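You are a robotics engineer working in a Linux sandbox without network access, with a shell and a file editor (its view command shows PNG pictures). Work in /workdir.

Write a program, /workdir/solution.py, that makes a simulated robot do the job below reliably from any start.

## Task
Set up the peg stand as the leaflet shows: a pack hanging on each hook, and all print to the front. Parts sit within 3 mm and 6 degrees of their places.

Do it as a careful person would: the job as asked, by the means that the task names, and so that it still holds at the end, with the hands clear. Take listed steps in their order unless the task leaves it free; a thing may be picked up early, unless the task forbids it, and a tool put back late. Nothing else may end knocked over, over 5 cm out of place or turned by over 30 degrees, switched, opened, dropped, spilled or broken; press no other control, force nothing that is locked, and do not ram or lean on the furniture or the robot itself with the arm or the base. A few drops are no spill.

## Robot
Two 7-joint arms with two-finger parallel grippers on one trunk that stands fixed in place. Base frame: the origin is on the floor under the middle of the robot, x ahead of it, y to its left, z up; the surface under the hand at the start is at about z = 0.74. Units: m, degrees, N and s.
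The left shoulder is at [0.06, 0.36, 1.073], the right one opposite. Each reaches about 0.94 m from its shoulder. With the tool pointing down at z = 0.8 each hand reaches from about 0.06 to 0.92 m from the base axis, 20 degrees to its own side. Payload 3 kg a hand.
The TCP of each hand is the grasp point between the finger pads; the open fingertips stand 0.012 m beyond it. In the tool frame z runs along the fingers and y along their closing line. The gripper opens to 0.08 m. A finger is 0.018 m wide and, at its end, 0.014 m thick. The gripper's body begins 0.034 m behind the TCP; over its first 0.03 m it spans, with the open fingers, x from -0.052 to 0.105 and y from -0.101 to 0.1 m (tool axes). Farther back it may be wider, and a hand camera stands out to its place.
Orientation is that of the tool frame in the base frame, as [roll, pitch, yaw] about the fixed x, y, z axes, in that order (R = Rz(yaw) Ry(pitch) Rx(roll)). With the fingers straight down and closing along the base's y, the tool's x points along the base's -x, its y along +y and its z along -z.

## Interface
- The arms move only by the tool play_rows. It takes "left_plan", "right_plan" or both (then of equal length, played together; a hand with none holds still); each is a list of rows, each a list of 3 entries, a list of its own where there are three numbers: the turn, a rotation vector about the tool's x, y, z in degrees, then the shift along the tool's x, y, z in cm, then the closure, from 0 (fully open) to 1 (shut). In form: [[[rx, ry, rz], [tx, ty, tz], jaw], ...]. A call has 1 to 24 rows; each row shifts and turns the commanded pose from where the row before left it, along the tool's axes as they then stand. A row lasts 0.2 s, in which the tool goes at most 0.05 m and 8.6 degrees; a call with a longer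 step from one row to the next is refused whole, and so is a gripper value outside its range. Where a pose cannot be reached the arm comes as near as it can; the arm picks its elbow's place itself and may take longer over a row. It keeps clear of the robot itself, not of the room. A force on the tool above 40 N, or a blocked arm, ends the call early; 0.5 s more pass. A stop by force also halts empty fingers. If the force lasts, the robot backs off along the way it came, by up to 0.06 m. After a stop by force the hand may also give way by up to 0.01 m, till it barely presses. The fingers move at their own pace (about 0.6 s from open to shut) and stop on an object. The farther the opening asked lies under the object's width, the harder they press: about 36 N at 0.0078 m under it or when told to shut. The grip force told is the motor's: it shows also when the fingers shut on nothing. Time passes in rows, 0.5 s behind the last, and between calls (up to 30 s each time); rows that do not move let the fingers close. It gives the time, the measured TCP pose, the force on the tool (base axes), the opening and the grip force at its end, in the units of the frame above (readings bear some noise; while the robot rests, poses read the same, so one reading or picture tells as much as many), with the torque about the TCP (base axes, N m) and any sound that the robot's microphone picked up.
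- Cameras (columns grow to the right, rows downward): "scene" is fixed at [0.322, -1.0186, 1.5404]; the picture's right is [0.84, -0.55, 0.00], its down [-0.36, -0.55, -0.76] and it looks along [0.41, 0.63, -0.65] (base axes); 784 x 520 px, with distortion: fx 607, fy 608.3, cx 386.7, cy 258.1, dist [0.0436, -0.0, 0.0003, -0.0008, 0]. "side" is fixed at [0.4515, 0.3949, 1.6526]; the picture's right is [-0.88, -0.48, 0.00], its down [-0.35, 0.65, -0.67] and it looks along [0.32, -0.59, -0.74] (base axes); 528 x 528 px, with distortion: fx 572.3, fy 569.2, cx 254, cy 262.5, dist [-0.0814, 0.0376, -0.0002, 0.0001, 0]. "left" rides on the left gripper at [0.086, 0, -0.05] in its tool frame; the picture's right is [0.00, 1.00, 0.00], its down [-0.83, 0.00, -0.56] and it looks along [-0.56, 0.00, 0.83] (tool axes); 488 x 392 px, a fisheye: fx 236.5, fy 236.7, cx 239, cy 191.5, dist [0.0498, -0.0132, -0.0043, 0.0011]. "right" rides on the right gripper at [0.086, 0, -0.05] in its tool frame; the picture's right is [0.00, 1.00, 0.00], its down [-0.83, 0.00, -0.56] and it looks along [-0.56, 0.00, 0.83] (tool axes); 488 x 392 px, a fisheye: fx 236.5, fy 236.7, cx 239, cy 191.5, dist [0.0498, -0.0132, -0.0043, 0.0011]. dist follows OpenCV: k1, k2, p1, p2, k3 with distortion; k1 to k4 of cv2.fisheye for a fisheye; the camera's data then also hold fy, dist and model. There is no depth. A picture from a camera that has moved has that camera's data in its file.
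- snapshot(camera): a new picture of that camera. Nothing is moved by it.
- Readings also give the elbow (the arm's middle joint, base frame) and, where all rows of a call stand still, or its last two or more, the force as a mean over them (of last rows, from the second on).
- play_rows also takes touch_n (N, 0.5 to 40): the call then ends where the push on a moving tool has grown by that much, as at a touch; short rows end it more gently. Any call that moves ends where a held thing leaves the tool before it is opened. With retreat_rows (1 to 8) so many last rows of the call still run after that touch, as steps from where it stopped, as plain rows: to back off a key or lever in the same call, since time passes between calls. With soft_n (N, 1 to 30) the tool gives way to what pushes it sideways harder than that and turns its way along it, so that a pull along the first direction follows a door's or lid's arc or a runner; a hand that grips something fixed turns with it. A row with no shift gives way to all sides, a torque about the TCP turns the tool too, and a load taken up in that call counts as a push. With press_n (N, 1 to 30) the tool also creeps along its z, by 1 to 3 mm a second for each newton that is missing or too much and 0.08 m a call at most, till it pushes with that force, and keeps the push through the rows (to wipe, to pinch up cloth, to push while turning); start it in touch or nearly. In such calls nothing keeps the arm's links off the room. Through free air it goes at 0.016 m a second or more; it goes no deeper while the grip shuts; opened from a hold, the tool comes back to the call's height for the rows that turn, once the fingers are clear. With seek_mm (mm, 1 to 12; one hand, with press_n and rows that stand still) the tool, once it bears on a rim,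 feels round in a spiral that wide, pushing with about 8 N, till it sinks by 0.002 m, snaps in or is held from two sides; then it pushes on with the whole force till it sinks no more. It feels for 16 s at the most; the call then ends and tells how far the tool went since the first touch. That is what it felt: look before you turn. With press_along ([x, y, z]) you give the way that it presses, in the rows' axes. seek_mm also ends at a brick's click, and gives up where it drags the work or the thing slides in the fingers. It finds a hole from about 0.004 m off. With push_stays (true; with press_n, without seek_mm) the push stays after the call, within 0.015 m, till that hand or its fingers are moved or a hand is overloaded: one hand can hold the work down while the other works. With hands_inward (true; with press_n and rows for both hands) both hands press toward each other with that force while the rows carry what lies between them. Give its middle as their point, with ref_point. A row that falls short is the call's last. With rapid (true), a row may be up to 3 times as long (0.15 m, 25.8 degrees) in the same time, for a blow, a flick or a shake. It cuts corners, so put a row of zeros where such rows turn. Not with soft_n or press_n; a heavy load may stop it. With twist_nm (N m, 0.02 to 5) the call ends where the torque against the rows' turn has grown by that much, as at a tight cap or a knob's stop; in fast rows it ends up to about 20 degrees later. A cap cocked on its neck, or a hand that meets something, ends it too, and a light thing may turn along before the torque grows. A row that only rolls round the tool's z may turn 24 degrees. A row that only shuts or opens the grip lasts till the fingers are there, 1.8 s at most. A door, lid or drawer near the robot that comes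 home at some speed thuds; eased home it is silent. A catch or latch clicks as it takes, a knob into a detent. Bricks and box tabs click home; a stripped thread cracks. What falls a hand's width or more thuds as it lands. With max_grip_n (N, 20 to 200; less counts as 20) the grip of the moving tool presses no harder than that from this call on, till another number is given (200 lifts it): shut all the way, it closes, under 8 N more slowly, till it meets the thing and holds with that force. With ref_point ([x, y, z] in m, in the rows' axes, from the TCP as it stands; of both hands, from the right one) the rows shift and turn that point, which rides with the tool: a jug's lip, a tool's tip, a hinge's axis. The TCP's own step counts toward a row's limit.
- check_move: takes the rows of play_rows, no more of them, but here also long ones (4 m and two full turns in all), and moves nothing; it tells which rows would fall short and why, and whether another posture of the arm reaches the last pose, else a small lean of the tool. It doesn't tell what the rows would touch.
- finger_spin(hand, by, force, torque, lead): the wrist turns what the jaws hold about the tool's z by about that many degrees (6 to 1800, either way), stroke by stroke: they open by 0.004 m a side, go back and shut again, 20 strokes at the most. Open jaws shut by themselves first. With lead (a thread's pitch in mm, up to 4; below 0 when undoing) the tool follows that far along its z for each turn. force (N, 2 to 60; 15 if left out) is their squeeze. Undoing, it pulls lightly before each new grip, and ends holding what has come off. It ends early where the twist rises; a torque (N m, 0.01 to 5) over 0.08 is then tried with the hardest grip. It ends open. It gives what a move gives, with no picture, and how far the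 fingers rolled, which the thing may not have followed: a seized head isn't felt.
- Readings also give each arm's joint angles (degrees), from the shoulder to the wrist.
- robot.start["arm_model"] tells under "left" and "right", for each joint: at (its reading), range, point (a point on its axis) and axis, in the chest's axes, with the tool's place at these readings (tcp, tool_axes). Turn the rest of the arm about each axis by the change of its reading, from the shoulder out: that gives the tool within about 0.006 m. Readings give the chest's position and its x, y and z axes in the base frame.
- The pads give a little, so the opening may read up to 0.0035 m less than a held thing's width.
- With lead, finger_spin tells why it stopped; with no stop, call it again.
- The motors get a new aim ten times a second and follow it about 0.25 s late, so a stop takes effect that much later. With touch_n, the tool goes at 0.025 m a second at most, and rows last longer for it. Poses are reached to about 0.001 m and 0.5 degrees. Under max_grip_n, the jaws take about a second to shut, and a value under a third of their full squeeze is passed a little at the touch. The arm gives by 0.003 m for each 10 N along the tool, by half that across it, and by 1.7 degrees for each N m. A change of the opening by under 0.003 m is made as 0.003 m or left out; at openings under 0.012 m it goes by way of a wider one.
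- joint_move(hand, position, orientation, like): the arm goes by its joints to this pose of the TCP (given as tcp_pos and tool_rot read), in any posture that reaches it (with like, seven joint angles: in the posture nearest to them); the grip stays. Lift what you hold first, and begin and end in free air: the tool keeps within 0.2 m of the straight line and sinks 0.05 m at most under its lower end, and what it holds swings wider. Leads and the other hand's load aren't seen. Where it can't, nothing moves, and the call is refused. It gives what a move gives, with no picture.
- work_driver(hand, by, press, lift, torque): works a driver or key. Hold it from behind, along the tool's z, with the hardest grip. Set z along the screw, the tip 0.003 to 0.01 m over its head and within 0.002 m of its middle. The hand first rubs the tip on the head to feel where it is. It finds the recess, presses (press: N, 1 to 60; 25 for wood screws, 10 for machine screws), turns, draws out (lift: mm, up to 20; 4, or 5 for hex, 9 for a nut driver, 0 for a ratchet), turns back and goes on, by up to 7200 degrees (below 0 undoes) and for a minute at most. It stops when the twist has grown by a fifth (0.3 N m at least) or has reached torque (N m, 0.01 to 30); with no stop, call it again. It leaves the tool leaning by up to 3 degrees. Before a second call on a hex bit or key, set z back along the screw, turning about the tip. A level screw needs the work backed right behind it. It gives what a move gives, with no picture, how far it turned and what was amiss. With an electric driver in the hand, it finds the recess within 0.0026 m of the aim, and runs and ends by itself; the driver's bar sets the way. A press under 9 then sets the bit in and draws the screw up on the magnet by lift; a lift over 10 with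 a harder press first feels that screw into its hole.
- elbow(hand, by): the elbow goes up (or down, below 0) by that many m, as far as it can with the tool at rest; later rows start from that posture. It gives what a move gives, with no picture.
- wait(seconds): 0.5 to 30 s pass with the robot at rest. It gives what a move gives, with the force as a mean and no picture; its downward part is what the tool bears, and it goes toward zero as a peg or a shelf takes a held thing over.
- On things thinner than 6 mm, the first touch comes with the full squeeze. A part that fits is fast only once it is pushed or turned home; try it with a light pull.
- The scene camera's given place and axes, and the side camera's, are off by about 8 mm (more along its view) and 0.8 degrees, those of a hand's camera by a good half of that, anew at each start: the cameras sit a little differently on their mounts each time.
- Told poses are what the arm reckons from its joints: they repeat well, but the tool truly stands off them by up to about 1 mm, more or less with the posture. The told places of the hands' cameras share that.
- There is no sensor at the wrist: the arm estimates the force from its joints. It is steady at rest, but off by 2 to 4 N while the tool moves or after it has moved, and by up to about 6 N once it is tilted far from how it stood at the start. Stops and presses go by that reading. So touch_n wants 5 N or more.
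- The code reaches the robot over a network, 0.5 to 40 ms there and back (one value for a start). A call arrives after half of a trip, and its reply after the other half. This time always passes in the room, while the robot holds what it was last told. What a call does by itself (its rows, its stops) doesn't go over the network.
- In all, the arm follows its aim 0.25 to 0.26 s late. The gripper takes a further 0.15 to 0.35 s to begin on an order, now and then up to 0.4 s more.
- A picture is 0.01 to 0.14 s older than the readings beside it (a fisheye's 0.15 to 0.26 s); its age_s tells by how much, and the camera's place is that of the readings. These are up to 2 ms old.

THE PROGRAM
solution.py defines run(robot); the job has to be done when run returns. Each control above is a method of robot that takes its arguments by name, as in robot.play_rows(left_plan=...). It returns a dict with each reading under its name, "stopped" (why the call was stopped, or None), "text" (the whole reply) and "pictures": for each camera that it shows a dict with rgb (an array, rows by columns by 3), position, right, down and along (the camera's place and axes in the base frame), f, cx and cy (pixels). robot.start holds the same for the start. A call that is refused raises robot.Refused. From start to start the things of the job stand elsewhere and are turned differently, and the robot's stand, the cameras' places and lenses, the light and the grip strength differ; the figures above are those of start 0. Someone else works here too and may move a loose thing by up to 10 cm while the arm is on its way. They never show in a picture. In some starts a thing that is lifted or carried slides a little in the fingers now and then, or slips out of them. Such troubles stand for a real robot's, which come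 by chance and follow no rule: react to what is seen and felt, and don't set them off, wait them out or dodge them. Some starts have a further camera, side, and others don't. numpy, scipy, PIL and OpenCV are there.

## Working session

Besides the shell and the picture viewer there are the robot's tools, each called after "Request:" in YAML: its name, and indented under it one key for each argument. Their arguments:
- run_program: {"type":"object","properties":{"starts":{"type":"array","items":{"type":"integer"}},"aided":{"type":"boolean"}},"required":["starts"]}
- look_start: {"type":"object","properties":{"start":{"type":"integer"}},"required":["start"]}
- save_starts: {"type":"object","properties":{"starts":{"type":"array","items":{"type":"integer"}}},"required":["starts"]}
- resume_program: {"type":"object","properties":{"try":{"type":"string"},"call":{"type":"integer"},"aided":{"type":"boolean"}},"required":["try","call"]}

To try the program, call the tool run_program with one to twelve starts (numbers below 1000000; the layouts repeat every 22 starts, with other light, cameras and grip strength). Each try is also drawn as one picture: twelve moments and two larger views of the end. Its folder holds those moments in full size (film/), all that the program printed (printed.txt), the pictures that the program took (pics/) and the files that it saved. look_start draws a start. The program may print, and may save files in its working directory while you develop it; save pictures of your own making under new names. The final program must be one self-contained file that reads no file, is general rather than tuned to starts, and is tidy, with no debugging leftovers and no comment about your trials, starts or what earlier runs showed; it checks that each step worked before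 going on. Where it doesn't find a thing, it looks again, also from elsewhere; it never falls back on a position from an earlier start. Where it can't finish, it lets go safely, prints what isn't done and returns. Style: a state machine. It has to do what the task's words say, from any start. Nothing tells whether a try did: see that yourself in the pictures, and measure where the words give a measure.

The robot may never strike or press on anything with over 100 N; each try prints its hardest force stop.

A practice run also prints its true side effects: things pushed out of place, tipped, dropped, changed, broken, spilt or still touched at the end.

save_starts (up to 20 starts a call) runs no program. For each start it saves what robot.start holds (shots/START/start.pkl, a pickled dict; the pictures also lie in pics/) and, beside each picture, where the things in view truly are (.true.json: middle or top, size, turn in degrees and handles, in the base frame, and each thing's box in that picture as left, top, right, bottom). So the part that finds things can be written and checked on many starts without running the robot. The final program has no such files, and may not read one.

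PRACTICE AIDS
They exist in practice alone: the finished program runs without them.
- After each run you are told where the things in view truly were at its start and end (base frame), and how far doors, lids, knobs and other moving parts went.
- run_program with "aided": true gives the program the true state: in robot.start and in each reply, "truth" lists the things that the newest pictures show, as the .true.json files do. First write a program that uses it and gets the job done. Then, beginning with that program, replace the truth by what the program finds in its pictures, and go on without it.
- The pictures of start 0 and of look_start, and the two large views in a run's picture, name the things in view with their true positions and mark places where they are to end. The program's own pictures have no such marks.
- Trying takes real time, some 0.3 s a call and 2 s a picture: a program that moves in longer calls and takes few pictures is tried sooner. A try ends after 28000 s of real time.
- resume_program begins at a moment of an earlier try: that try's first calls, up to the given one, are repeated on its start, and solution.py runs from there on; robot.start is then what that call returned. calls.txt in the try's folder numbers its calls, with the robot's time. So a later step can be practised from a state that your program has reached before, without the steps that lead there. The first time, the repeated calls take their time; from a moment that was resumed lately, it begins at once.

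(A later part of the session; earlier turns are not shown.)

```bash
cd /workdir && cat src/c_vision.py
```

```text
# ---------------------------------------------------------------- pictures

def ramp(values, zero_at, one_at):
    return np.clip((values - zero_at) / (one_at - zero_at), 0, 1)


def colour_share(colour, a, b, light):
    """How much pixels look like a colour, from red-green, blue-green and log brightness.

    All three are taken relative to the table's wood, which removes the camera's own cast.
    """
    if colour == "wood":
        return ramp(np.hypot(a, b), 0.04, 0.02) * ramp(light, -1.1, -0.8)
    if colour == "red":
        return ramp(a, 0.10, 0.18) * ramp(b - 0.27 * a, 0.045, 0.015) * ramp(b, -0.05, -0.02)
    if colour == "blue":
        return ramp(b, 0.13, 0.19) * ramp(a, -0.01, -0.04)
    if colour == "yellow":
        return ramp(b, -0.08, -0.16) * ramp(a + 0.6 * b, 0.03, 0)
    if colour == "pink":
        return ramp(a, 0.07, 0.14) * ramp(b - 0.27 * a, 0.015, 0.045)
    if colour == "pale":
        return ramp(a, 0.005, 0.03) * ramp(a, 0.19, 0.12) * ramp(b - 0.27 * a, 0.015, 0.04)
    if colour == "title":
        return np.maximum(colour_share("pink", a, b, light), 0.8 * ramp(b - 0.27 * a, 0.02, 0.04) * ramp(a, 0, 0.03))
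    if colour == "brown":
        return ramp(a, 0.02, 0.045) * ramp(a, 0.17, 0.13) * ramp(b, 0, -0.02) * ramp(b, -0.14, -0.1)
    grey = ramp(a, 0.03, 0.005) * ramp(b, 0.02, 0.04) * ramp(b, 0.17, 0.13)
    level = light - 8 * (b - 0.08)
    if colour == "dark":
        return np.maximum(grey * ramp(level, -0.35, -0.55), ramp(light, -1.0, -1.3))
    shaded, lit = grey * ramp(level, -0.7, -0.45), grey * ramp(level, -0.3, -0.05)
    if colour == "label":
        return shaded
    if colour == "paper":
        return np.maximum(lit, 0.6 * (1 - colour_share("wood", a, b, light)))
    return np.maximum(lit, 0.75 * shaded)


WHITES = {"white", "label"}


def widened(depth):
    return cv2.dilate(np.isfinite(depth).astype(np.uint8), np.ones((5, 5))) > 0


def small_pose(step):
    return pose(turn(step[3:]), step[:3])


class Camera:
    """A hand camera: its fisheye lens, its wood colour, and what is known of its mount."""

    def __init__(self, picture, hand):
        self.focal = np.array([picture["f"], picture["fy"]])
        self.centre = np.array([picture["cx"], picture["cy"]])
        self.bend = np.array(picture["dist"], float)
        self.size = picture["rgb"].shape[1::-1]
        axes = np.array([picture["right"], picture["down"], picture["along"]]).T
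        self.told_mount = inverse(hand) @ pose(turn(turn_vector(axes)), picture["position"])
        self.mount_error = np.zeros(6)
        self.mount_information = np.diag(np.array([4 * MM, 4 * MM, 7 * MM] + [0.6 * DEG] * 3) ** -2)
        self.rays = self._rays()
        self.usable = (self.rays[..., 2] > math.cos(60 * DEG)) & ((self.rays @ self.told_mount[2, :3]) > 0.26)
        self.wood = self._wood(picture["rgb"], hand @ self.told_mount)

    @property
    def mount(self):
        return self.told_mount @ small_pose(self.mount_error)

    def _stretch(self, angle):
        square = angle * angle
        k = [float(value) for value in self.bend]
        return 1 + square * (k[0] + square * (k[1] + square * (k[2] + square * k[3])))

    def _rays(self):
        flat = (np.dstack(np.meshgrid(*map(np.arange, self.size))) - self.centre) / self.focal
        angle = bent = length(flat)
        for _ in range(8):
            angle = bent / self._stretch(angle)
        return np.dstack([unit(flat) * np.sin(angle)[..., None], np.cos(angle)])

    def _wood(self, rgb, frame):
        """The commonest colour at table height ahead of the camera."""
        rays = self.rays @ frame[:3, :3].T
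        ahead = rays[..., 0] / np.maximum(-rays[..., 2], 1e-6)
        pixels = cv2.blur(rgb, (5, 5))[self.usable & (ahead > 0.35) & (ahead < 1.5)].astype(float) + 1
        shares = pixels / pixels.sum(1, keepdims=True)
        guesses = shares[::len(shares) // 60]
        warm = guesses[:, 0] - guesses[:, 2] > 0.03
        near = [length(shares - guess) < 0.012 for guess in (guesses[warm] if warm.any() else guesses)]
        return np.median(pixels[max(near, key=np.sum)], axis=0)

    def project(self, points):
        """Pixels of points in the camera's own axes."""
        off_axis = np.hypot(points[..., 0], points[..., 1]) + 1e-9
        angle = np.minimum(np.arctan2(off_axis, points[..., 2]), 1.5)
        scale = (angle * self._stretch(angle) / off_axis)[..., None]
        return points[..., :2] * scale * self.focal.astype(points.dtype) + self.centre.astype(points.dtype)

    def index(self, pixels):
        """Row and column of pixels; those outside fall on the border, which is never usable."""
        whole = (pixels + 0.5).astype(int)
        return np.clip(whole[..., 1], 0, self.size[1] - 1), np.clip(whole[..., 0], 0, self.size[0] - 1)


class View:
    """One picture, with the pose of the hand that took it and boxes round the robot's parts in it."""

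    def __init__(self, camera, rgb, hand, robot_parts):
        self.camera, self.hand = camera, hand
        self.error = np.zeros(6)
        self.image = cv2.GaussianBlur(rgb.astype(np.float32), (0, 0), 0.6)
        relative = cv2.GaussianBlur(self.image, (0, 0), 0.7) / camera.wood.astype(np.float32) + 0.02
        total = relative.sum(-1)
        red, green, blue = np.moveaxis(relative, -1, 0) / total
        self.features = red - green, blue - green, np.log(total / 3)
        self.robot_parts = robot_parts
        self.shares = {}

    @property
    def frame(self):
        return self.hand @ self.camera.mount @ small_pose(self.error)

    def project(self, points):
        return self.camera.project(transform(inverse(self.frame), points))

    def share(self, colour):
        if colour not in self.shares:
            self.shares[colour] = colour_share(colour, *self.features)
        return self.shares[colour]

    def depth(self, boxes):
        """For each pixel the distance to the nearest of the boxes."""
        rays = self.camera.rays[::2, ::2]
        result = np.full(rays.shape[:2], np.inf, np.float32)
        for frame, half in zip(*boxes.at(inverse(self.frame))):
            distance, radius = length(frame[:3, 3]), length(half)
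            cone = rays @ frame[:3, 3] > (math.sqrt(distance ** 2 - radius ** 2) if distance > radius else -1)
            hit = Boxes(frame[None], half[None]).entry(np.zeros(3), rays[cone])
            result[cone] = np.minimum(result[cone], hit)
        return cv2.resize(result, self.camera.size, interpolation=cv2.INTER_NEAREST)

    def free_depth(self, boxes):
        """The same, widened a little and zero at the lens' rim; and the pixels that show the robot."""
        own = self.depth(self.robot_parts)
        depth = cv2.erode(np.minimum(self.depth(boxes), own).clip(0, 9), np.ones((3, 3)))
        depth[~self.camera.usable] = 0
        depth[:3] = depth[-3:] = depth[:, :3] = depth[:, -3:] = 0
        return depth, widened(own)


# ---------------------------------------------------------------- finding by colour

class Evidence:
    """What some pictures say for and against poses of one shape among other known things."""

    def __init__(self, shape, views, others, table=None, doubt=0.2):
        """A pixel that has the right colour, but may have it from something else, counts only by doubt."""
        self.shape, self.views, self.sights = shape, views, []
        solids = Boxes.join(other.solid for other in others)
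        shiny = Boxes.join(other.shape.shiny.at(other.pose) for other in others)
        for view in views:
            depth, doubtful = view.free_depth(solids)
            doubtful |= widened(view.depth(shiny))
            if table is not None:
                doubtful |= ~table.fills(view) & (depth > 5)
            maps = []
            for colour in shape.palette:
                kin = {colour, "paper"} | (WHITES if colour in WHITES else set())
                alike = Boxes.join(other.solid for other in others if kin & set(other.shape.palette))
                taken = widened(view.depth(alike))
                value = 2 * view.share(colour) - 1
                unsure = taken | (doubtful if colour in WHITES | {"dark", "paper"} else False)
                maps.append(np.where(unsure & (value > 0), doubt * value, value))
            self.sights.append((view, np.array(maps), depth))

    def weigh(self, poses, stride=1, prints_only=False):
        """For each pose: pixels that fit less pixels that don't, and pixels in sight."""
        shape = self.shape
        chosen = abs(shape.normals[:, 0]) > 0.9 if prints_only else slice(None, None, stride)
        points, normals = shape.points[chosen].astype(np.float32), shape.normals[chosen]
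        score, seen = np.zeros((2, len(poses)))
        for view, maps, depth in self.sights:
            relative = inverse(view.frame) @ poses
            local = transform(relative.astype(np.float32), points)
            distance = np.sqrt(np.einsum("nmi,nmi->nm", local, local))
            cosine = (inverse(relative)[:, :3, 3] @ normals.T - (points * normals).sum(1)) / distance
            row, column = view.camera.index(view.camera.project(local))
            area = stride * shape.areas[chosen] * view.camera.focal.prod() * cosine / distance ** 2
            area *= (distance < depth[row, column] + 3 * MM) & (cosine > 0.25 * prints_only)
            score += (area * maps[shape.colours[chosen], row, column]).sum(1)
            seen += area.sum(1)
        return score, seen

    def peaks(self, grid, count):
        """The places in a grid of points (..., 3) that have the shape's colours in most pictures."""
        total, sighted = np.zeros(grid.shape[:-1]), np.zeros(grid.shape[:-1])
        for view, maps, depth in self.sights:
            row, column = view.camera.index(view.project(grid))
            visible = length(grid - view.frame[:3, 3]) < depth[row, column]
            total += visible * maps.max(0)[row, column]
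            sighted += visible
        cell = length(grid[0, 1, 0] - grid[0, 0, 0])
        blur = self.shape.radius / cell / 6
        field = ndimage.gaussian_filter(np.maximum(total / (sighted + 1), 0), (0, blur, blur))
        tops = (field == ndimage.maximum_filter(field, (len(grid) * 2, 1 + int(6 * blur), 1 + int(6 * blur))))
        tops &= field > max(0.25 * field.max(), 0.01)
        return grid[tops][np.argsort(-field[tops])[:count]]

    def climb(self, poses, spread, rounds=10, tries=24, stride=1):
        """Improve each pose by random steps that start at this spread and shrink."""
        random = np.random.default_rng(0)
        for k in range(rounds):
            size = len(poses), tries, 6
            steps = (random.normal(size=size) * (random.random(size) < 0.6)) @ spread.T * 0.75 ** k
            steps[:, 0] = 0
            pivots = transform(poses, self.shape.middle[None])
            trials = nudged(poses[:, None], steps, pivots)
            scores = self.weigh(trials.reshape(-1, 4, 4), stride)[0].reshape(len(poses), tries)
            poses = trials[np.arange(len(poses)), scores.argmax(1)]
        return poses[np.argsort(-scores.max(1))]

    def best(self, poses, count):
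        """The most telling of many poses, none much like a better one."""
        scores = np.concatenate([self.weigh(part, 3)[0] for part in np.array_split(poses, len(poses) // 500 + 1)])
        kept = []
        for candidate in poses[np.argsort(-scores)[:20 * count]]:
            if all(angle_between(candidate, other) > 25 or length(candidate[:3, 3] - other[:3, 3]) > 0.03
                   for other in kept):
                kept.append(candidate)
        return np.array(kept[:count])

    def facing(self, frame):
        """This pose, or a flipped one if the print clearly speaks for that."""
        flipped = frame @ self.shape.flips
        score, seen = self.weigh(flipped, prints_only=True)
        score[0] += 0.05 * seen[0] + 60
        return flipped[score.argmax()]

    def header_offset(self, frame):
        """By how many mm the header lies along its length from this pose; its long edges don't tell that."""
        offsets, along = np.arange(-30, 31), np.arange(-HEADER_HALF - 30, HEADER_HALF + 30) + 0.5
        points = transform(frame, np.array(list(itertools.product([0], along, range(6, 66, 6)))) * MM)
        votes = np.zeros(len(points))
        for view, maps, depth in self.sights:
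            rays = points - view.frame[:3, 3]
            across, lengthwise, _ = abs(unit(rays) @ frame[:3, :3]).T
            row, column = view.camera.index(view.project(points))
            votes += (length(rays) < depth[row, column]) * (across > 0.15 + 0.3 * lengthwise) * maps.max(0)[row, column]
        scores = np.convolve(votes.reshape(len(along), -1).sum(1), np.ones(2 * HEADER_HALF), "valid")
        return offsets[(scores - 2 * abs(offsets)).argmax()]

    def support(self, frame):
        """From -1 to 1: how well the pixels in sight fit this pose. In shade white may look like wood."""
        score, seen = self.weigh(frame[None])
        return max(score[0] / (seen[0] + 30), -0.1 if "white" in self.shape.palette else -1)


def spread_of(across, up, tilt, yaw):
    """How uncertain a pose is (the root of its covariance), from mm and degrees."""
    return np.diag([across * MM, across * MM, up * MM, tilt * DEG, tilt * DEG, yaw * DEG])


# ---------------------------------------------------------------- measuring by edges

def nearest_edges(image, pixels, normals, reach):
    """How far along each normal the picture has an edge, and how strong that is."""
    along = np.arange(-reach - 1.5, reach + 1.51, 0.5)
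    sideways = np.array([-1.5, -0.5, 0.5, 1.5])[:, None] * (normals[:, ::-1] * [1, -1])[:, None, None]
    spots = pixels[:, None, None] + along[:, None, None] * normals[:, None, None] + sideways
    spots = spots.astype(np.float32).reshape(len(pixels), -1, 2)
    profile = cv2.remap(image, spots[..., 0], spots[..., 1], cv2.INTER_CUBIC).reshape(len(pixels), -1, 4, 3).mean(2)
    slope = length(profile[:, 2:] - profile[:, :-2])
    before, here, after = slope[:, :-2], slope[:, 1:-1], slope[:, 2:]
    merit = here * (here >= before) * (here > after) * np.exp(-(along[2:-2] / reach) ** 2)
    top = np.arange(len(pixels)), merit.argmax(1)
    fine = (before - after)[top] / np.minimum((before - 2 * here + after)[top], -1e-6) / 4
    return along[2:-2][top[1]] + np.clip(fine, -0.25, 0.25), here[top] * (merit[top] > 0)


def edge_errors(view, thing, solids, reach):
    """For a thing's edge points in sight: place, pixels per metre of shift and of thickening, error, weight."""
    shape, eye, axes = thing.shape, view.frame[:3, 3], thing.pose[:3, :3]
    points, ways = transform(thing.pose, shape.edge_points), shape.edge_ways @ axes.T
    radial = unit(np.cross(ways, points - eye)) * shape.edge_radii[:, None]
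    points, outwards = points + radial, shape.edge_outwards @ axes.T + unit(radial)
    pixels = view.project(points)
    chord = view.project(points + ways * shape.spacing) - pixels
    density = np.minimum(length(chord) / 3, 1)
    keep = view.camera.usable[view.camera.index(pixels)] & (np.diff(np.cumsum(density) // 1, prepend=0) > 0)
    keep &= (pixels > 8).all(1) & (pixels < np.subtract(view.camera.size, 8)).all(1)
    keep[keep] = solids.entry(eye, points[keep] - eye) > 0.9995
    points, pixels, normals = points[keep], pixels[keep], unit(chord[keep])[:, ::-1] * [1, -1]
    if not len(points):
        return points, points, *np.zeros((3, 0))
    error, strength = nearest_edges(view.image, pixels, normals, reach)
    gains = np.stack([((view.project(points + 1e-6 * axis) - pixels) * normals).sum(1) / 1e-6 for axis in (X, Y, Z)], 1)
    return points, gains, (gains * outwards[keep]).sum(1), error, ramp(strength, 3, 15)


def fit_edges(priors, views, others, reach=4, calibrate=False):
    """Move things ({thing: spread}) till their edges meet those in the pictures.

    Each of several pictures may be a little off its told place, and its blur may thicken or
    thin a thing. With calibrate the camera's mount is fitted too. Returns for each thing the share of its edge points that were met.
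    """
    things, camera = list(priors), views[0].camera
    first_view = 6 * len(things) + 6
    wobble = np.repeat([0.5 * MM, 0.06 * DEG], 3) * (1 if len(views) > 1 else 1e-3)
    spreads = list(priors.values()) + [np.eye(6) * 1e-7] + [np.diag(wobble)] * len(views)
    sightings = list(itertools.product(enumerate(views), enumerate(things)))
    spreads.append(np.eye(len(sightings)) * 0.3 * MM)
    stiffness = block_diag(*(np.linalg.inv(spread @ spread.T) for spread in spreads))
    mount = slice(first_view - 6, first_view)
    if calibrate:
        stiffness[mount, mount] = camera.mount_information
    travelled = np.zeros(len(stiffness))
    for view in views:
        view.error = np.zeros(6)
    for radius in [r for r in (8, 8, 6, 6, 4, 4, 3, 2) if r <= reach] + [2, 1.5, 1.5]:
        solids = Boxes.join(thing.solid for thing in things + [o for o in others if o not in priors])
        rows = []
        for k, ((v, view), (t, thing)) in enumerate(sightings):
            points, gains, thickening, error, weight = edge_errors(view, thing, Boxes.join([solids, view.robot_parts]), radius)
            jacobian = np.zeros((len(points), len(stiffness)))
            jacobian[:, 6 * t:6 * t + 6] = np.hstack([gains, np.cross(points - thing.middle, gains)])
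            jacobian[:, k - len(sightings)] = thickening
            eye, axes = view.frame[:3, 3], view.frame[:3, :3]
            own = slice(first_view + 6 * v, first_view + 6 * v + 6)
            jacobian[:, own] = jacobian[:, mount] = -np.hstack([gains @ axes, np.cross(points - eye, gains) @ axes])
            rows.append((jacobian, error, weight, np.full(len(points), t)))
        jacobian, error, weight, owner = map(np.concatenate, zip(*rows))
        step = np.zeros(len(stiffness))
        for _ in range(6):
            weighted = jacobian.T * weight / (1 + ((error - jacobian @ step) / (radius / 4)) ** 2) / 0.6 ** 2
            normal = weighted @ jacobian + stiffness
            step = np.linalg.solve(normal, weighted @ error - stiffness @ travelled)
        travelled[:-len(sightings)] += step[:-len(sightings)]
        for t, thing in enumerate(things):
            thing.pose = nudged(thing.pose, step[6 * t:6 * t + 6], thing.middle)
        camera.mount_error = camera.mount_error + step[mount]
        for v, view in enumerate(views):
            view.error = view.error + step[first_view + 6 * v:first_view + 6 * v + 6]
    if calibrate:
        camera.mount_information = np.linalg.inv(np.linalg.inv(normal)[mount, mount])
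    met = weight * (abs(error - jacobian @ step) < 0.8)
    return {thing: met[owner == t].sum() / ((owner == t).sum() + 5) for t, thing in enumerate(things)}


class Table:
    """The outline of the table top: the hull of the largest patch of wood seen at its height."""

    CELL = 0.005

    def __init__(self, views):
        self.grid = np.stack(np.meshgrid([TABLE_Z], np.arange(0.2, 1.4, self.CELL), np.arange(-1.2, 0.8, self.CELL),
                                         indexing="ij"), -1)[..., [1, 2, 0]]
        votes, sighted = np.zeros((2,) + self.grid.shape[1:3])
        for view in views:
            row, column = view.camera.index(view.project(self.grid[0]))
            visible = view.free_depth(Boxes.join([]))[0][row, column] > 5
            votes += visible * view.share("wood")[row, column]
            sighted += visible
        wood = ndimage.binary_opening(votes > 0.45 * sighted + 0.1, iterations=3)
        labels, _ = ndimage.label(wood)
        patch = labels == 1 + np.bincount(labels.ravel(), minlength=2)[1:].argmax()
        inside = np.zeros(wood.shape, np.uint8)
        if patch.any():
            cv2.fillConvexPoly(inside, cv2.convexHull(np.argwhere(patch)[:, ::-1].astype(np.int32)), 1)
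        self.margins = ndimage.distance_transform_edt(np.pad(inside, 1))[1:-1, 1:-1] * self.CELL

    def margin(self, points):
        """How far inside the outline points lie; zero outside."""
        cells = np.rint((points[..., :2] - self.grid[0, 0, 0, :2]) / self.CELL)
        cells = np.clip(cells, 0, np.subtract(self.margins.shape, 1)).astype(int)
        return self.margins[cells[..., 0], cells[..., 1]]

    def fills(self, view):
        """The pixels whose rays end on the table."""
        rays, eye = view.camera.rays @ view.frame[:3, :3].T, view.frame[:3, 3]
        return self.margin(eye + rays * (eye[2] - TABLE_Z) / np.maximum(-rays[..., 2:], 1e-3)) > 0.01

    def layers(self, heights):
        """A grid of points at these heights over the table."""
        rows, columns = ndimage.find_objects((self.margins > 0).astype(int))[0]
        return self.grid[:, rows, columns] + np.multiply.outer(heights, Z)[:, None, None]


def resting_poses(shape, places, floors=(TABLE_Z,), rests=None, step=15):
    """All ways in which the shape can lie on those floors with its middle over those places."""
    turned = (about(Z, np.arange(0, 360, step))[:, None] @ (shape.rests if rests is None else rests)).reshape(-1, 4, 4)
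    middles = transform(turned, shape.middle[None])[:, 0] * [1, 1, 0]
    return np.array([moved(turned, [x, y, floor] - middles) for x, y, _ in places for floor in floors]).reshape(-1, 4, 4)
```

```bash
cd /workdir && cat src/z_dev.py src/x_inject.py t_find.py tools.py; cat tmp/x.py; cat lg.sh ev.sh sm.sh
```

```text
# ================================================================ development only
import pickle, time, copy, base64, zlib, traceback, sys, io
np.set_printoptions(precision=1, suppress=True, linewidth=220)
DEV = dict(log=None, t=0.0, n=0, calls=0, truth=[], job=None, cpu=time.process_time())
PACKCOL = {'pack of hair pins': 'red', 'pack of hair ties': 'blue', 'pack of hair clips': 'yellow'}
def log(*a):
    print('%6.1f #%d' % (DEV['t'], DEV['calls']), *a, file=DEV['log']); DEV['log'].flush()
def perr(T, U):
    return np.r_[(T[:3, 3] - U[:3, 3]) * 1e3, np.degrees(turn_vector(T @ inverse(U)))].round(1)
def pstr(T):
    return 'None' if T is None else '(%.4f %.4f %.4f)' % tuple(T[:3, 3]) + str(Rotation.from_matrix(T[:3, :3]).as_euler('xyz', degrees=True).round(1))
CENTRE = {FRAME: ('peg stand frame', (-40, 0, 108)), HOOK: ('display hook', (-30, 0, -5)), HEADER: ('header board', (0, 0, 35))}
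CENTRE.update({PACKS[c]: (n, (0, 0, 53)) for n, c in PACKCOL.items()})
def vs_truth(thing):
    if thing.pose is None or thing.shape not in CENTRE: return ''
    name, c = CENTRE[thing.shape]; mine = (thing.pose @ shift(*c))[:3, 3]
    ts = [t for t in DEV['truth'] if t['name'] == name]
    if not ts: return ''
    t = min(ts, key=lambda t: length(mine - t['centre']))
    return 'ERR %s yaw %.1f tilt %.1f/%s' % (((mine - t['centre']) * 1e3).round(1), (heading(thing.pose) - t['yaw'] - 90 + 180) % 360 - 180, np.degrees(np.arccos(np.clip(thing.pose[2, 2], -1, 1))), t.get('tilt'))
class Spy:
    def __init__(s, robot): s.r = robot; s.start = robot.start; s.Refused = robot.Refused
    def play_rows(s, **k):
        r = s.r.play_rows(**k); DEV['t'] = r['t']; DEV['calls'] += 1
        side = 'left' if 'left_plan' in k else 'right'
        snd = [l for l in r['text'].split('\n') if 'sound' in l or 'thud' in l or 'heard' in l]
        if r['stopped'] and 'as much as was asked' not in r['stopped'] or snd: log('   STOP', side, (r['stopped'] or '')[:130], 'F', r[side + '_contact_force'], snd)
        return r
    def joint_move(s, **k):
        r = s.r.joint_move(**k); DEV['calls'] += 1; log('   joint_move', k['hand'], np.round(k['like']), '->', r[k['hand'] + '_joint angles'], r['stopped']); return r
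    def snapshot(s, **k):
        r = s.r.snapshot(**k); DEV['calls'] += 1; DEV['truth'] = (r.get('truth') or []) + [t for t in DEV['truth'] if DEV.get('tt') == DEV['calls'] - 2 and t['name'] not in [u['name'] for u in r.get('truth') or []]]; DEV['tt'] = DEV['calls']
        return r
def wrap(cls, name, after):
    f = getattr(cls, name)
    def g(*a, **k):
        r = f(*a, **k); after(r, *a, **k); return r
    setattr(cls, name, g)
def _look(v, arm):
    DEV['n'] += 1; v.n = DEV['n']; sc = DEV['job'].scene
    pickle.dump(dict(rgb=v.rgb, hand=v.hand, parts=tuple(v.robot_parts), side=arm.side, w=arm.width, mount_error=arm.camera.mount_error, wood=arm.camera.wood, told=arm.camera.told_mount,
                     focal=arm.camera.focal, centre=arm.camera.centre, bend=arm.camera.bend, truth=DEV['truth'], poses=[t.pose for t in sc.things], held=[bool(t.carrier) for t in sc.things],
                     grasp=arm.grasp and tuple(arm.grasp), margins=None if sc.table is None else (sc.table.margins * 200).astype(np.uint8)), open('v%03d.pkl' % v.n, 'wb'))
wrap(Arm, 'look', _look)
wrap(View, '__init__', lambda r, s, c, rgb, *a: setattr(s, 'rgb', rgb))
_pol = Scene._polish
def _polish(s, thing, ev, *a):
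    r = _pol(s, thing, ev, *a); DEV.setdefault('merits', []).append(round(float(r.merit), 2)); return r
Scene._polish = _polish
def merits(): return DEV.pop('merits', [])
_follow = Scene.follow
def follow(s, thing, views, spread):
    b = thing.pose; r = _follow(s, thing, views, spread)
    log('   follow', thing.name, [v.n for v in views], r, merits(), 'moved', perr(thing.pose, b), vs_truth(thing)); return r
Scene.follow = follow
_measure = Scene.measure
def measure(s, priors, views, *a, **k):
    b = {t: t.pose for t in priors}; r = _measure(s, priors, views, *a, **k)
    for t in priors:
        if r[t] < .55 or abs(perr(t.pose, b[t])).max() > 1 or len(priors) > 1: log('   measure', t.name, [v.n for v in views], 'met %.2f' % r[t], 'moved', perr(t.pose, b[t]), vs_truth(t))
    return r
Scene.measure = measure
wrap(Scene, 'find', lambda r, s, t, v: log('   find', t.name, [x.n for x in v], merits(), pstr(t.pose), vs_truth(t)))
wrap(Thing, 'lose', lambda r, t: log('   LOST', t.name, pstr(t.last_pose)))
wrap(Arm, 'jaws', lambda r, a, w, **k: k and log('   jaws', a.side, w, k, '->', a.width, 'F', a.force))
def _feel(r, a, hands, *x, **k): (r or length(a.force) > 5) and log('   feel', a.side, r, 'left', perr(a.pose, hands[-1]), 'F', a.force)
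wrap(Arm, 'feel', _feel)
def _move(r, a, hands, *x, **k):
    e = perr(a.pose, hands[-1])
    if length(e[:3]) > 1.8: log('   move', a.side, len(hands), pstr(hands[-1]), e, 'q', np.degrees(a.joints).round().astype(int))
wrap(Arm, 'move', _move)
def _ins(r, s, arm, base=None):
    if arm.held is s.scene.header and base: log('   header in seat', perr(arm.held.pose, s.scene.header_place()))
wrap(Skills, 'inspect', _ins)
def gdesc(g):
    T = g.pose; return '%s%s from%s cam%s' % ('xyz'[abs(T[:3, 1]).argmax()], (T[:3, 3] * 1e3).round().astype(int), (-T[:3, 2] * 100).round().astype(int), (T[:3, 0] * 10).round().astype(int))
wrap(Planner, 'route', lambda r, *a: log('   route', 'NONE' if r is None else ' | '.join(
    '%s %s %s %s' % (s.site.kind, pstr(s.site.way[0]) if s.site.kind in ('table', 'hand-over') else 'lean%d' % round(angle_between(s.site.lean, np.eye(3))), s.arm.side, gdesc(s.grasp) if s.grasp else '') for s in r)))
wrap(Planner, 'shifting', lambda r, p, t: log('   shifting', r and (r[0].arm.side, pstr(t.pose @ r[0].grasp.pose), 'w %.0f' % (r[0].grasp.width * 1e3), gdesc(r[0].grasp))))
SHAPES = dict(FRAME=FRAME, RACK=RACK, HOLDER=HOLDER, HOOK=HOOK, HEADER=HEADER, LEAFLET=LEAFLET, **PACKS)
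class P(pickle.Pickler):
    def persistent_id(s, o):
        if isinstance(o, Spy): return 'robot'
        if isinstance(o, Shape): return [k for k, v in SHAPES.items() if v is o][0]
        if isinstance(o, np.ndarray) and o.size > 50000 and o.dtype != np.uint8: return 'big'
        if isinstance(o, type) and o.__name__ in globals() and globals()[o.__name__] is o: return 'class:' + o.__name__
def save_state(job, name):
    g, t = job.planner.grasps, job.scene.table; job.planner.grasps = None
    if t: t.small = np.rint(t.margins * 1000).clip(0, 255).astype(np.uint8)
    f = io.BytesIO(); P(f).dump((job, DEV['n'])); job.planner.grasps = g
    open('state_%04d_%s.bin' % (DEV['calls'], name), 'wb').write(zlib.compress(f.getvalue()))
def load_state(blob, robot):
    class U(pickle.Unpickler):
        def persistent_load(s, k): return robot if k == 'robot' else None if k == 'big' else globals()[k[6:]] if k.startswith('class:') else SHAPES[k]
    job, DEV['n'] = U(io.BytesIO(zlib.decompress(blob))).load()
    job.planner.grasps = Planner(job.scene, job.skills.arms).grasps
    t = job.scene.table; t.margins = t.small / 1000.
    t.grid = np.stack(np.meshgrid([TABLE_Z], np.arange(0.2, 1.4, t.CELL), np.arange(-1.2, 0.8, t.CELL), indexing="ij"), -1)[..., [1, 2, 0]]
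    for a in job.skills.arms:
        c = a.camera; c.rays = c._rays(); c.usable = (c.rays[..., 2] > math.cos(60 * DEG)) & ((c.rays @ c.told_mount[2, :3]) > 0.26)
    return job
def spy_state(name):
    f = getattr(Job, name)
    def g(job):
        log(name.upper(), job.task and (job.task.thing.name, job.task.slot), 'cpu %.0f' % (time.process_time() - DEV['cpu']))
        if name in ('choose', 'plan', 'recover'): save_state(job, name)
        if name == 'plan' and DEV.get('at_plan'): DEV['at_plan'](job)
        try: return f(job)
        except Trouble as e: log('TROUBLE', e); raise
    setattr(Job, name, g)
for st in State:
    if st is not State.DONE: spy_state(st.name.lower())
RESUME = None
def run(robot):
    DEV['log'] = open('log.txt', 'w'); spy = Spy(robot)
    try:
        if RESUME:
            job = DEV['job'] = load_state(base64.b64decode(RESUME[0]), spy); DEV['calls'] = RESUME[2]
            job.run(State[RESUME[1].upper()])
        else:
            job = DEV['job'] = Job(spy); job.run()
        sc = job.scene
        log('END', [(t.name, perr(t.pose, p)) for t, p in [(sc.packs[k], sc.pack_place(k)) for k in range(3)] + [(sc.header, sc.header_place())] if t.pose is not None])
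    except Exception:
        log(traceback.format_exc()); print(traceback.format_exc()[-600:])

# ---- practice: let things fall on purpose, to try the recovery
CHANCE = dict(hook=1.0, pack=0.0, header=0.0); STOP_AFTER = None; SEED = 0
_play0 = Arm._play
def _play(arm, rows, **o):
    th = arm.held
    if th is None or arm.other.held: return _play0(arm, rows, **o)
    sc = DEV['job'].scene; rng = DEV.setdefault('rng', np.random.default_rng(int(abs(arm.camera.focal[0]) * 1000) + SEED)); plans = DEV.setdefault('plans', {})
    kind = th.name.split()[-1]; key = (kind, DEV['job'].task.slot)
    if key not in plans:
        u = rng.random()
        plans[key] = None if rng.random() > CHANCE[kind] else ['way', rng.uniform(0.05, {'header': 1.0}.get(kind, 0.6))] if u < {'hook': .15, 'pack': .4, 'header': .6}[kind] else \
            ['x', rng.uniform(-130, -5 if kind != 'pack' else -70)] if u < .6 or kind != 'hook' else ['z', rng.uniform(25, 46)]
    p = plans[key]
    if p is None: return _play0(arm, rows, **o)
    T = arm.pose
    for k, (r, t, c) in enumerate(rows):
        T = T @ pose(turn(np.array(r) * DEG), np.array(t) / 100); x, y, z = (inverse(sc.frame.pose) @ T @ arm.grip)[:3, 3] * 1e3
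        if p[0] == 'way': p[1] -= length(np.array(t)) / 100
        near = DEV.get('staged') == key and abs(y) < 100
        if x < -125 and abs(y) < 100 and z > 30: DEV['staged'] = key
        if p[0] == 'way' and p[1] < 0 or p[0] == 'x' and near and x > p[1] or p[0] == 'z' and near and x > -8 and z - BAR_TOP < p[1]:
            plans[key] = None; log('INJECT', th.name, p[0], np.round([x, y, z]))
            side = arm.side + '_plan'; still = [0, 0, 0]
            arm.robot.play_rows(**{side: rows[:k + 1]}, **o)
            arm.robot.play_rows(**{side: [[still, still, max(0, 1 - (arm.width + 0.012) / 0.08)]] * 5})
            real = arm.robot.play_rows
            arm.robot.play_rows = lambda **k: (arm.robot.__dict__.pop('play_rows'), dict(real(**k), stopped='left the tool'))[1]
            return _play0(arm, [[still, still, max(0, 1 - (arm.width + 0.012) / 0.08)]])
    return _play0(arm, rows, **o)
Arm._play = _play
def _at_plan(job):
    if STOP_AFTER and STOP_AFTER(job): log('STOPPED FOR PRACTICE'); raise SystemError('stop')
DEV['at_plan'] = _at_plan
"""re-run logged finds offline: t_find.py KIND RUN:ST ... ; env V=1 prints all fits, ONLY=first view numbers"""
import sys,re,time; sys.path.insert(0,'/workdir')
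from tools import *
import sol as S
kind=sys.argv[1]; V=os.environ.get('V'); ONLY=eval(os.environ.get('ONLY','None'))
CEN={'hook':('display hook',(-30,0,-5)),'header':('header board',(0,0,35))}; CEN.update({c+' pack':(n,(0,0,53)) for n,c in PACKCOL.items()})
def cases(args):
  for a in args:
    run,st=a.split(':'); run=int(run); L=open(rundir(run,st)+'log.txt').readlines(); done=set()
    for i,l in enumerate(L):
        m=re.search(r'find (\w+(?: pack)?) (\[[^]]*\])',l)
        if not m or kind not in m.group(1) or int(l.split('#')[1].split()[0])<45: continue
        ns=eval(m.group(2))
        if len(ns)>4 or tuple(ns) in done or ONLY and ns[0] not in ONLY: continue
        done.add(tuple(ns)); vs=[lv(run,n,st) for n in ns]; sc=vs[-1][1]
        th=[t for t in sc.things if t.name==m.group(1) and t.pose is None]
        if not th: continue
        th=th[0]; lost=[x for x in L[:i] if 'LOST '+th.name in x and 'None' not in x]
        if lost:
            from scipy.spatial.transform import Rotation as R
            q=re.search(r'\(([^)]*)\)\[([^]]*)\]',lost[-1]); th.last_pose=S.pose(R.from_euler('xyz',np.array(q.group(2).split(),float),degrees=True).as_matrix(),np.array(q.group(1).split(),float))
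        name,c=CEN[th.name]; tr={tuple(t['centre']):t for v in vs for t in v[2]['truth'] if t['name']==name}
        known=[(k.pose@S.shift(*c))[:3,3] for k in sc.known() if k.shape is th.shape]
        free=[np.array(p) for p in tr if all(np.linalg.norm(p-k)>.012 for k in known)]
        yield '%s:%s/%d'%(run,st,ns[0]),sc,th,[v[0] for v in vs],free,c
if __name__=='__main__':
  pol=S.Scene._polish; fits=[]
  def _p(s,th,ev,*a):
    r=pol(s,th,ev,*a); fits.append((r,ev.weigh(r.pose[None]))); return r
  S.Scene._polish=_p; n={}
  for tag,sc,th,views,free,c in cases(sys.argv[2:]):
    fits.clear(); t=time.time(); sc.find(th,views)
    err=lambda P: min([np.linalg.norm((P@S.shift(*c))[:3,3]-f)*1e3 for f in free] or [999])
    e=None if th.pose is None else err(th.pose); res='none' if e is None else 'ok' if e<4 else 'NEAR' if e<40 else 'PHANTOM'
    res+='' if free else '(unseen)'; n[res]=n.get(res,0)+1
    if V or not res.startswith('ok'): print(tag,res,'%.0fs'%(time.time()-t),' '.join('[%.2f e%.2f %d/%d d%.0f]'%(f.merit,f.edges_met,w[0][0],w[1][0],err(f.pose)) for f,w in sorted(fits,key=lambda x:-x[0].merit)[:3]),flush=True)
  print(n)
import os; os.environ["OMP_NUM_THREADS"]=os.environ["OPENBLAS_NUM_THREADS"]="1"
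import pickle, json, numpy as np, cv2, glob, os
def start(n): return pickle.load(open(f'/workdir/shots/{n}/start.pkl','rb'))
def truth(n):
    th={}
    out=[]
    for f in sorted(glob.glob(f'/workdir/shots/{n}/pics/*.true.json')):
        for t in json.load(open(f))['things']:
            k=(t['name'],tuple(t['centre']))
            if k not in th: th[k]=t
    return sorted(th.values(),key=lambda t:(t['name'],t['centre'][1]))
def save(name,rgb): cv2.imwrite(f'/workdir/tmp/{name}.png',np.ascontiguousarray(rgb[...,::-1]) if rgb.ndim==3 else rgb)
def grid(ims,cols):
    h=max(i.shape[0] for i in ims); w=max(i.shape[1] for i in ims)
    rows=(len(ims)+cols-1)//cols
    o=np.zeros((rows*h,cols*w,3),np.uint8)
    for k,i in enumerate(ims):
        if i.ndim==2: i=np.dstack([i]*3)
        o[k//cols*h:k//cols*h+i.shape[0],k%cols*w:k%cols*w+i.shape[1]]=i
    return o
import sys; sys.path.insert(0,'/workdir/src')
from x_base import Cam, rv, Rz, Ry, Rx, tool
def shot(run,name,st='*'): return pickle.load(open(sorted(glob.glob(f'/workdir/runs/{run:03d}_start{st}/'))[0]+name+'.pkl','rb'))
def virt(c,target,span,size=600,up=(0,0,1)):
    """pinhole view from camera c towards target covering span metres at the target"""
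    d=np.array(target)-c.p; D=np.linalg.norm(d); z=d/D
    x=np.cross(z,up); x/=np.linalg.norm(x); y=np.cross(z,x)
    f=size*D/span
    v=Cam(dict(position=c.p,right=x,down=y,along=z,f=f,cx=size/2-.5,cy=size/2-.5))
    uu,vv=np.meshgrid(np.arange(size),np.arange(size))
    m=c.proj(c.p+v.ray(np.dstack([uu,vv]))).astype(np.float32)
    v.rgb=cv2.remap(c.rgb,m[...,0],m[...,1],cv2.INTER_CUBIC)
    return v
def gam(im,g=0.7): return (255*(im/255.)**g).astype(np.uint8)
def draw_boxes(im,v,B,col=(0,255,0)):
    import itertools
    for T,h in zip(*B):
        for a in range(3):
            for u,w in itertools.product((-1,1),repeat=2):
                p=np.zeros((8,3)); p[:,a]=np.linspace(-1,1,8); p[:,(a+1)%3]=u; p[:,(a+2)%3]=w
                P=(p*h)@T[:3,:3].T+T[:3,3]
                if not v.fish and ((P-v.p)@v.R[:,2]).min()<0.01: continue
                cv2.polylines(im,[(np.clip(v.proj(P),-3000,3000)*16).astype(np.int32)],False,col,1,cv2.LINE_AA,4)
    return im
PACKCOL={'pack of hair pins':'red','pack of hair ties':'blue','pack of hair clips':'yellow'}
def true_things(tr):
    import sol as S
    out=[]
    for t in tr:
        n=t['name']; T=S.moved(S.about(S.Z,t['yaw']+90),np.array(t['centre']))
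        if n=='peg stand frame': out.append(('frame',S.FRAME,T@S.shift(40,0,-108)))
        elif n=='display hook': out.append(('hook',S.HOOK,T@S.shift(30,0,5)))
        elif n=='header board': out+= [('header',S.HEADER,T@S.shift(0,0,-35))]
        elif n=='leaflet': out.append(('leaflet',S.LEAFLET,T@S.shift(-96.5,0,-133)))
        elif n in PACKCOL: out.append((PACKCOL[n],S.PACKS[PACKCOL[n]],T@S.shift(0,0,-53)))
    return out
def all_truth(run,st,names):
    th={}
    for v in names:
        for t in shot(run,v,st)['truth']: th[(t['name'],tuple(t['centre']))]=t
    return list(th.values())
def mkview(s,cam):
    import sol as S
    return S.View(cam,s['pic']['rgb'],S.pose(s['R'],s['p']),S.finger_boxes(s['w']).at(S.pose(s['R'],s['p'])))
def vcam(view):
    c=view.camera; F=view.frame
    return Cam(dict(rgb=view.image.clip(0,255).astype(np.uint8),position=F[:3,3],right=F[:3,0],down=F[:3,1],along=F[:3,2],f=c.focal[0],fy=c.focal[1],cx=c.centre[0],cy=c.centre[1],dist=c.bend,model='fisheye'))
def show(view,things,target=None,span=.2,size=400,g=.7):
    c=vcam(view); v=c if target is None else virt(c,target,span,size); im=gam(v.rgb,g).copy()
    for t in things:
        if t.pose is not None: draw_boxes(im,v,t.solid)
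    return im
def perr(T,U):
    import sol as S
    return np.r_[(T[:3,3]-U[:3,3])*1e3,np.degrees(S.turn_vector(T@S.inverse(U)))].round(1)
np.set_printoptions(precision=2,suppress=True,linewidth=200)
# ---- dev-build views
_cams={}
def rundir(run,st='*'): return sorted(glob.glob(f'/workdir/runs/{run:03d}_start{st}/'))[0]
def lv(run,n,st='*'):
    """(view, scene, record) of a saved view"""
    import sol as S, math
    d=pickle.load(open(rundir(run,st)+'v%03d.pkl'%n,'rb'))
    key=(run,st,d['side'])
    if key not in _cams:
        c=S.Camera.__new__(S.Camera); c.focal,c.centre,c.bend,c.told_mount,c.wood=d['focal'],d['centre'],d['bend'],d['told'],d['wood']
        c.size=d['rgb'].shape[1::-1]; c.rays=c._rays(); c.usable=(c.rays[...,2]>math.cos(60*S.DEG))&((c.rays@c.told_mount[2,:3])>0.26)
        c.mount_information=np.diag(np.array([4e-3,4e-3,7e-3]+[0.6*S.DEG]*3)**-2); _cams[key]=c
    c=_cams[key]; c.mount_error=d['mount_error']
    v=S.View(c,d['rgb'],d['hand'],S.Boxes(*d['parts'])); v.rgb=d['rgb']; v.n=n
    sc=S.Scene()
    for t,p in zip(sc.things,d['poses']): t.pose=p
    if d['margins'] is not None:
        t=sc.table=S.Table.__new__(S.Table); t.margins=d['margins']/200.
        t.grid=np.stack(np.meshgrid([S.TABLE_Z],np.arange(0.2,1.4,t.CELL),np.arange(-1.2,0.8,t.CELL),indexing="ij"),-1)[...,[1,2,0]]
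    return v,sc,d
def tshow(v,d,target,span=.09,size=450,g=1.0,lines=True):
    """close view with the true things (upright assumed) drawn"""
    c=vcam(v); c.rgb=v.rgb; w=virt(c,target,span,size,up=-c.R[:,1]); im=gam(w.rgb,g).copy()
    if lines:
        for n,s,T in true_things(d['truth']):
            if np.linalg.norm(T[:3,3]-target)<0.25 and n!='leaflet': draw_boxes(im,w,s.solid.at(T))
    return im
def dotview(v,thing,others,target,span,size=450,gain=1.3):
    import sol as S
    c=vcam(v); c.rgb=v.rgb; w=virt(c,target,span,size,up=-c.R[:,1]); im=(gam(w.rgb,.8)*gain).clip(0,255).astype(np.uint8)
    p,g,_,e,wt=S.edge_errors(v,thing,S.Boxes.join([t.solid for t in others]+[thing.solid,v.robot_parts]),2)
    for q,ee,ww in zip(w.proj(p),e,wt):
        cv2.circle(im,tuple((q*16).astype(int)),22,(0,255,0) if abs(ee)<.5 and ww>.5 else (255,0,0) if ww>.5 else (255,0,255),-1,cv2.LINE_AA,4)
    return im
def tthing(d,name,near=None):
    import sol as S
    c=[(s,T) for nm,s,T in true_things(d['truth']) if nm==name]
    s,T=min(c,key=lambda q:np.linalg.norm(q[1][:3,3]-(d['hand'][:3,3] if near is None else near)))
    t=S.Thing(name,s); t.pose=T; return t

def lstate(run,st,calls=None,name='*'):
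    """the Job saved by a dev run (latest at or before that call), with the present code"""
    import importlib, types
    m=sys.modules.get('devsol')
    if m is None:
        m=sys.modules['devsol']=types.ModuleType('devsol'); exec(compile(open('/workdir/sol.py').read()+open('/workdir/src/z_dev.py').read(),'devsol','exec'),m.__dict__)
        m.DEV['log']=sys.stdout
    fs=[f for f in sorted(glob.glob(rundir(run,st)+'state_*_%s.bin'%name)) if calls is None or int(f.split('state_')[1][:4])<=calls]
    job=m.load_state(open(fs[-1],'rb').read(),None); m.DEV['job']=job
    return m,job
STOP_AFTER = lambda job: job.task.thing not in job.scene.hooks
#!/bin/sh
# lg.sh RUN START [from-call [to-call]] : log lines, shortened
f=$(ls -d /workdir/runs/$(printf %03d $(expr $1 + 0))_start$2)/log.txt
awk -v a=${3:-0} -v b=${4:-99999} '{n=substr($2,2)+0; if ($2 !~ /^#/ || (n>=a && n<=b)) print}' $f | sed -E 's/^ *[0-9.]+ //; s/ +/ /g; s/\[ /[/g; s/ \]/]/g; s/-0\. /0 /g; s/\. / /g; s/\.\]/]/g; s/ cpu [0-9]+//' | cut -c1-${W:-170}
#!/bin/sh
# ev.sh RUN START a b : the main events only
W=${W:-190} /workdir/lg.sh "$@" | grep -E 'INJECT|TROUBLE|find |route|shifting|LAY_|GIVE|joint_move|LOST|STOP |Error' | grep -v 'route [a-z-]* lean0 [a-z]* *$' | sed -E 's/ (from|cam)\[[^]]*\]//g; s/ lean0//g; s/origin/o/g; s/hand-over/HO/g; s/ right/ R/g; s/ left / L /g; s/\(([-0-9]+\.[0-9]{3})[0-9] ([-0-9]+\.[0-9]{3})[0-9] ([-0-9]+\.[0-9]{3})[0-9]\)/(\1 \2 \3)/g; s/; the commanded.*one//; s/stopped in row//'
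#!/bin/sh
# sm.sh RUN : one summary per start
for d in /workdir/runs/$(printf %03d $(expr $1 + 0))_start*; do s=${d##*start}; echo "== $s: $(tail -1 $d/log.txt | awk '{print $1,$2}') PUT $(grep -c ' PUT' $d/log.txt) pecks $(grep -c 'peck' $d/log.txt)"
W=${W:-150} /workdir/lg.sh $1 $s | grep -E 'TROUBLE|LOST|GIVE|Error|line [0-9]|thud|40 N|NONE' | head -${N:-8}; done
```

```bash
cd /workdir && sed -n 1,192p src/b_shapes.py | grep -v '^$' | sed -n 60,175p; ls runs | tail -20
```

```text
                middle = frame[:3, 3] + u * b + v * c
                points = along(middle - a, middle + a)
                filled = sum(self.blocks.contain(points + 0.1 * MM * (i * unit(b) + j * unit(c)))
                             for i in (-1, 1) for j in (-1, 1))
                add(points[filled == 1], a, u * unit(b) + v * unit(c))
        for start, end, radius in rods:
            start, end = np.array(start) * MM, np.array(end) * MM
            for side in (radius, -radius):
                add(along(start, end), end - start, np.zeros(3), side * MM)
        self.edge_points, self.edge_ways, self.edge_outwards, self.edge_radii = map(np.concatenate, zip(*columns))
        self.spacing = spacing
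HOOK_PITCH = 85
BASE_TOP = 12
BAR_TOP = 164
POST_TOP = 216
SLOT_FLOOR = 200.4
RACK_PITCH = 65
RACK_TOP = 50
PRONG_DROP = 21.8
PRONG_REACH = 67.5
PRONG_SAG = 1.2
PACK_HEIGHT = 106.2
HOLE_MIDDLE = 91.3
HANG_HEIGHT = 96.2
HOLE_TOP = 98.5
PACK_AHEAD = 35
HEADER_HALF = 140
HEADER_HEIGHT = 70
HOLDER_FLOOR = 6
HOLDER_TOP = 21
LYING = [about(Y, 90), about(Y, -90), about(X, 90), about(X, -90)]
FRAME = Shape(
    [(box((-110.4, 30), 150.2, (5.4, BASE_TOP)), "dark"), (box(3.1, 127.6, (136.3, BAR_TOP)), None)]
    + [(part, "dark") for side in (-1, 1) for part in (
        box(7.6, (127.6 * side, 146.8 * side), (BASE_TOP, SLOT_FLOOR)),
        box((2.3, 7.6), (127.6 * side, 146.8 * side), (SLOT_FLOOR, POST_TOP)),
        box((-7.6, -2.3), (127.6 * side, 146.8 * side), (SLOT_FLOOR, POST_TOP)),
        box(2.3, (140.5 * side, 146.8 * side), (SLOT_FLOOR, POST_TOP)))]
    + [(box(3, (10.9 * side, 16.5 * side), (BAR_TOP, 171.5), shift(0, k * HOOK_PITCH, 0)), "dark")
       for k in (-1, 0, 1) for side in (-1, 1)],
    spacing=2.5, points=1200)
RACK = Shape([(box(20, 105, (0, 5)), "brown"), (box(3, 90, (5, RACK_TOP)), "brown")], spacing=3)
HOOK = Shape(
    [(box(3.3, 9.8, (4.8, 19.8)), "white"), (box(7.3, 9.9, (0, 4.8)), "white"),
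     (box((-7.3, -3.5), 9.9, (-29.7, 0)), "white"), (box((3.4, 7.3), 9.9, (-19, 0)), "white")],
    rods=[((-7.3, 0, -PRONG_DROP), (-56, 0, -PRONG_DROP), 1.2), ((-56, 0, -PRONG_DROP), (-PRONG_REACH, 0, -18), 1.2)],
    rod_colour="label", rests=[np.eye(4), about(Y, -150), about(Y, 90)] + LYING[2:], spacing=1.2, points=450)
PACKS = {colour: Shape(
    [(box(9.7, 22.6, (0, 78.2)), colour), (box(1.1, 22.6, (78.2, 86.4)), colour), (box(1.1, 22.6, (HOLE_TOP, PACK_HEIGHT)), colour)]
    + [(part, colour) for side in (-1, 1) for part in (
        box(1.1, (7.9 * side, 22.6 * side), (86.4, HOLE_TOP)),
        box(1.1, (0, 10 * side), (0, 4.5), shift(0, 0, HOLE_TOP) @ about(X, -27 * side)))],
    prints=[(box((9.6, 11), 23, (0, 78.2)), "label")], rests=[np.eye(4)] + LYING, flips=[about(Z, 180)], points=700)
    for colour in ("red", "blue", "yellow")}
def header_board(bottom):
    """The header's part and its prints, with its lower edge at that height."""
    base = shift(0, 0, bottom)
    return ([(box(2, HEADER_HALF, (0, HEADER_HEIGHT), base), "pale")],
            [(box((-3, -1.9), HEADER_HALF, (0, HEADER_HEIGHT), base), "pink"), (box((-3, -1.9), 114, (39, 60), base), "title")])
HEADER = Shape(*header_board(0), rests=LYING[:2], spacing=3, points=1000,
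               flips=[about(Z, 180)] + [shift(0, 0, HEADER_HEIGHT) @ about(axis, 180) for axis in (X, Y)])
HOLDER_PARTS = [(box(15, 160, (0, HOLDER_FLOOR)), "brown")] + [
    (box((2.5 * side, 8 * side), 146, (HOLDER_FLOOR, HOLDER_TOP)), "brown") for side in (-1, 1)]
HOLDER = Shape(HOLDER_PARTS, spacing=4)
FULL_HOLDER = Shape(HOLDER_PARTS + header_board(HOLDER_FLOOR)[0], header_board(HOLDER_FLOOR)[1], spacing=4, points=1200)
LEAFLET = Shape([(box((0, 3), 210, (0, 300), shift(0, 0, 4) @ about(Y, 30)), "paper"), (box((0, 190), 210, (0, 3)), None)],
                spacing=8, points=900)
FINGERTIP = 12
FINGER_HALF = 9
HAND_BODY = Boxes.join([
    box(25, 102, (-46, -33)), box(33, 104, (-112, -46)), box((-55, -28), 24, (-100, -54)),
    box((28, 90), 14, (-95, -62)), box(22, 22, (-26, 2), shift(86, 0, -50) @ about(Y, -34.25)),
    box(45, 24, (-260, -112)), box(35, 35, (-260, -112)), box(24, 45, (-260, -112))])
def finger_boxes(width):
    """The fingers in the tool's frame, the jaws being that far apart."""
    inner = width / 2 / MM
    return Boxes.join(part for side in (-1, 1) for part in (
        box(FINGER_HALF, (side * inner, side * (inner + 14)), (-10, FINGERTIP)),
        box(10.5, (side * (inner + 1), side * (inner + 21)), (-22, -10)),
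        box(10.5, (side * (inner + 8), side * (inner + 28)), (-36, -22))))
def hand_boxes(width):
    return Boxes.join([finger_boxes(width), HAND_BODY])
class Thing:
    """A thing in the room; its pose is None while its place is not known."""
    def __init__(self, name, shape):
        self.name, self.shape = name, shape
        self.pose = self.last_pose = self.carrier = None
    def lose(self):
        if self.pose is not None:
            self.pose, self.last_pose = None, self.pose
    @property
    def middle(self):
        return transform(self.pose, self.shape.middle[None])[0]
    @property
    def solid(self):
        return self.shape.solid.at(self.pose)
016_start0
016_start1
016_start2
016_start3
017_start11
017_start12
017_start13
017_start14
017_start15
017_start17
017_start4
017_start5
017_start6
017_start7
017_start8
017_start9
018_start16
018_start18
018_start19
018_start20
```

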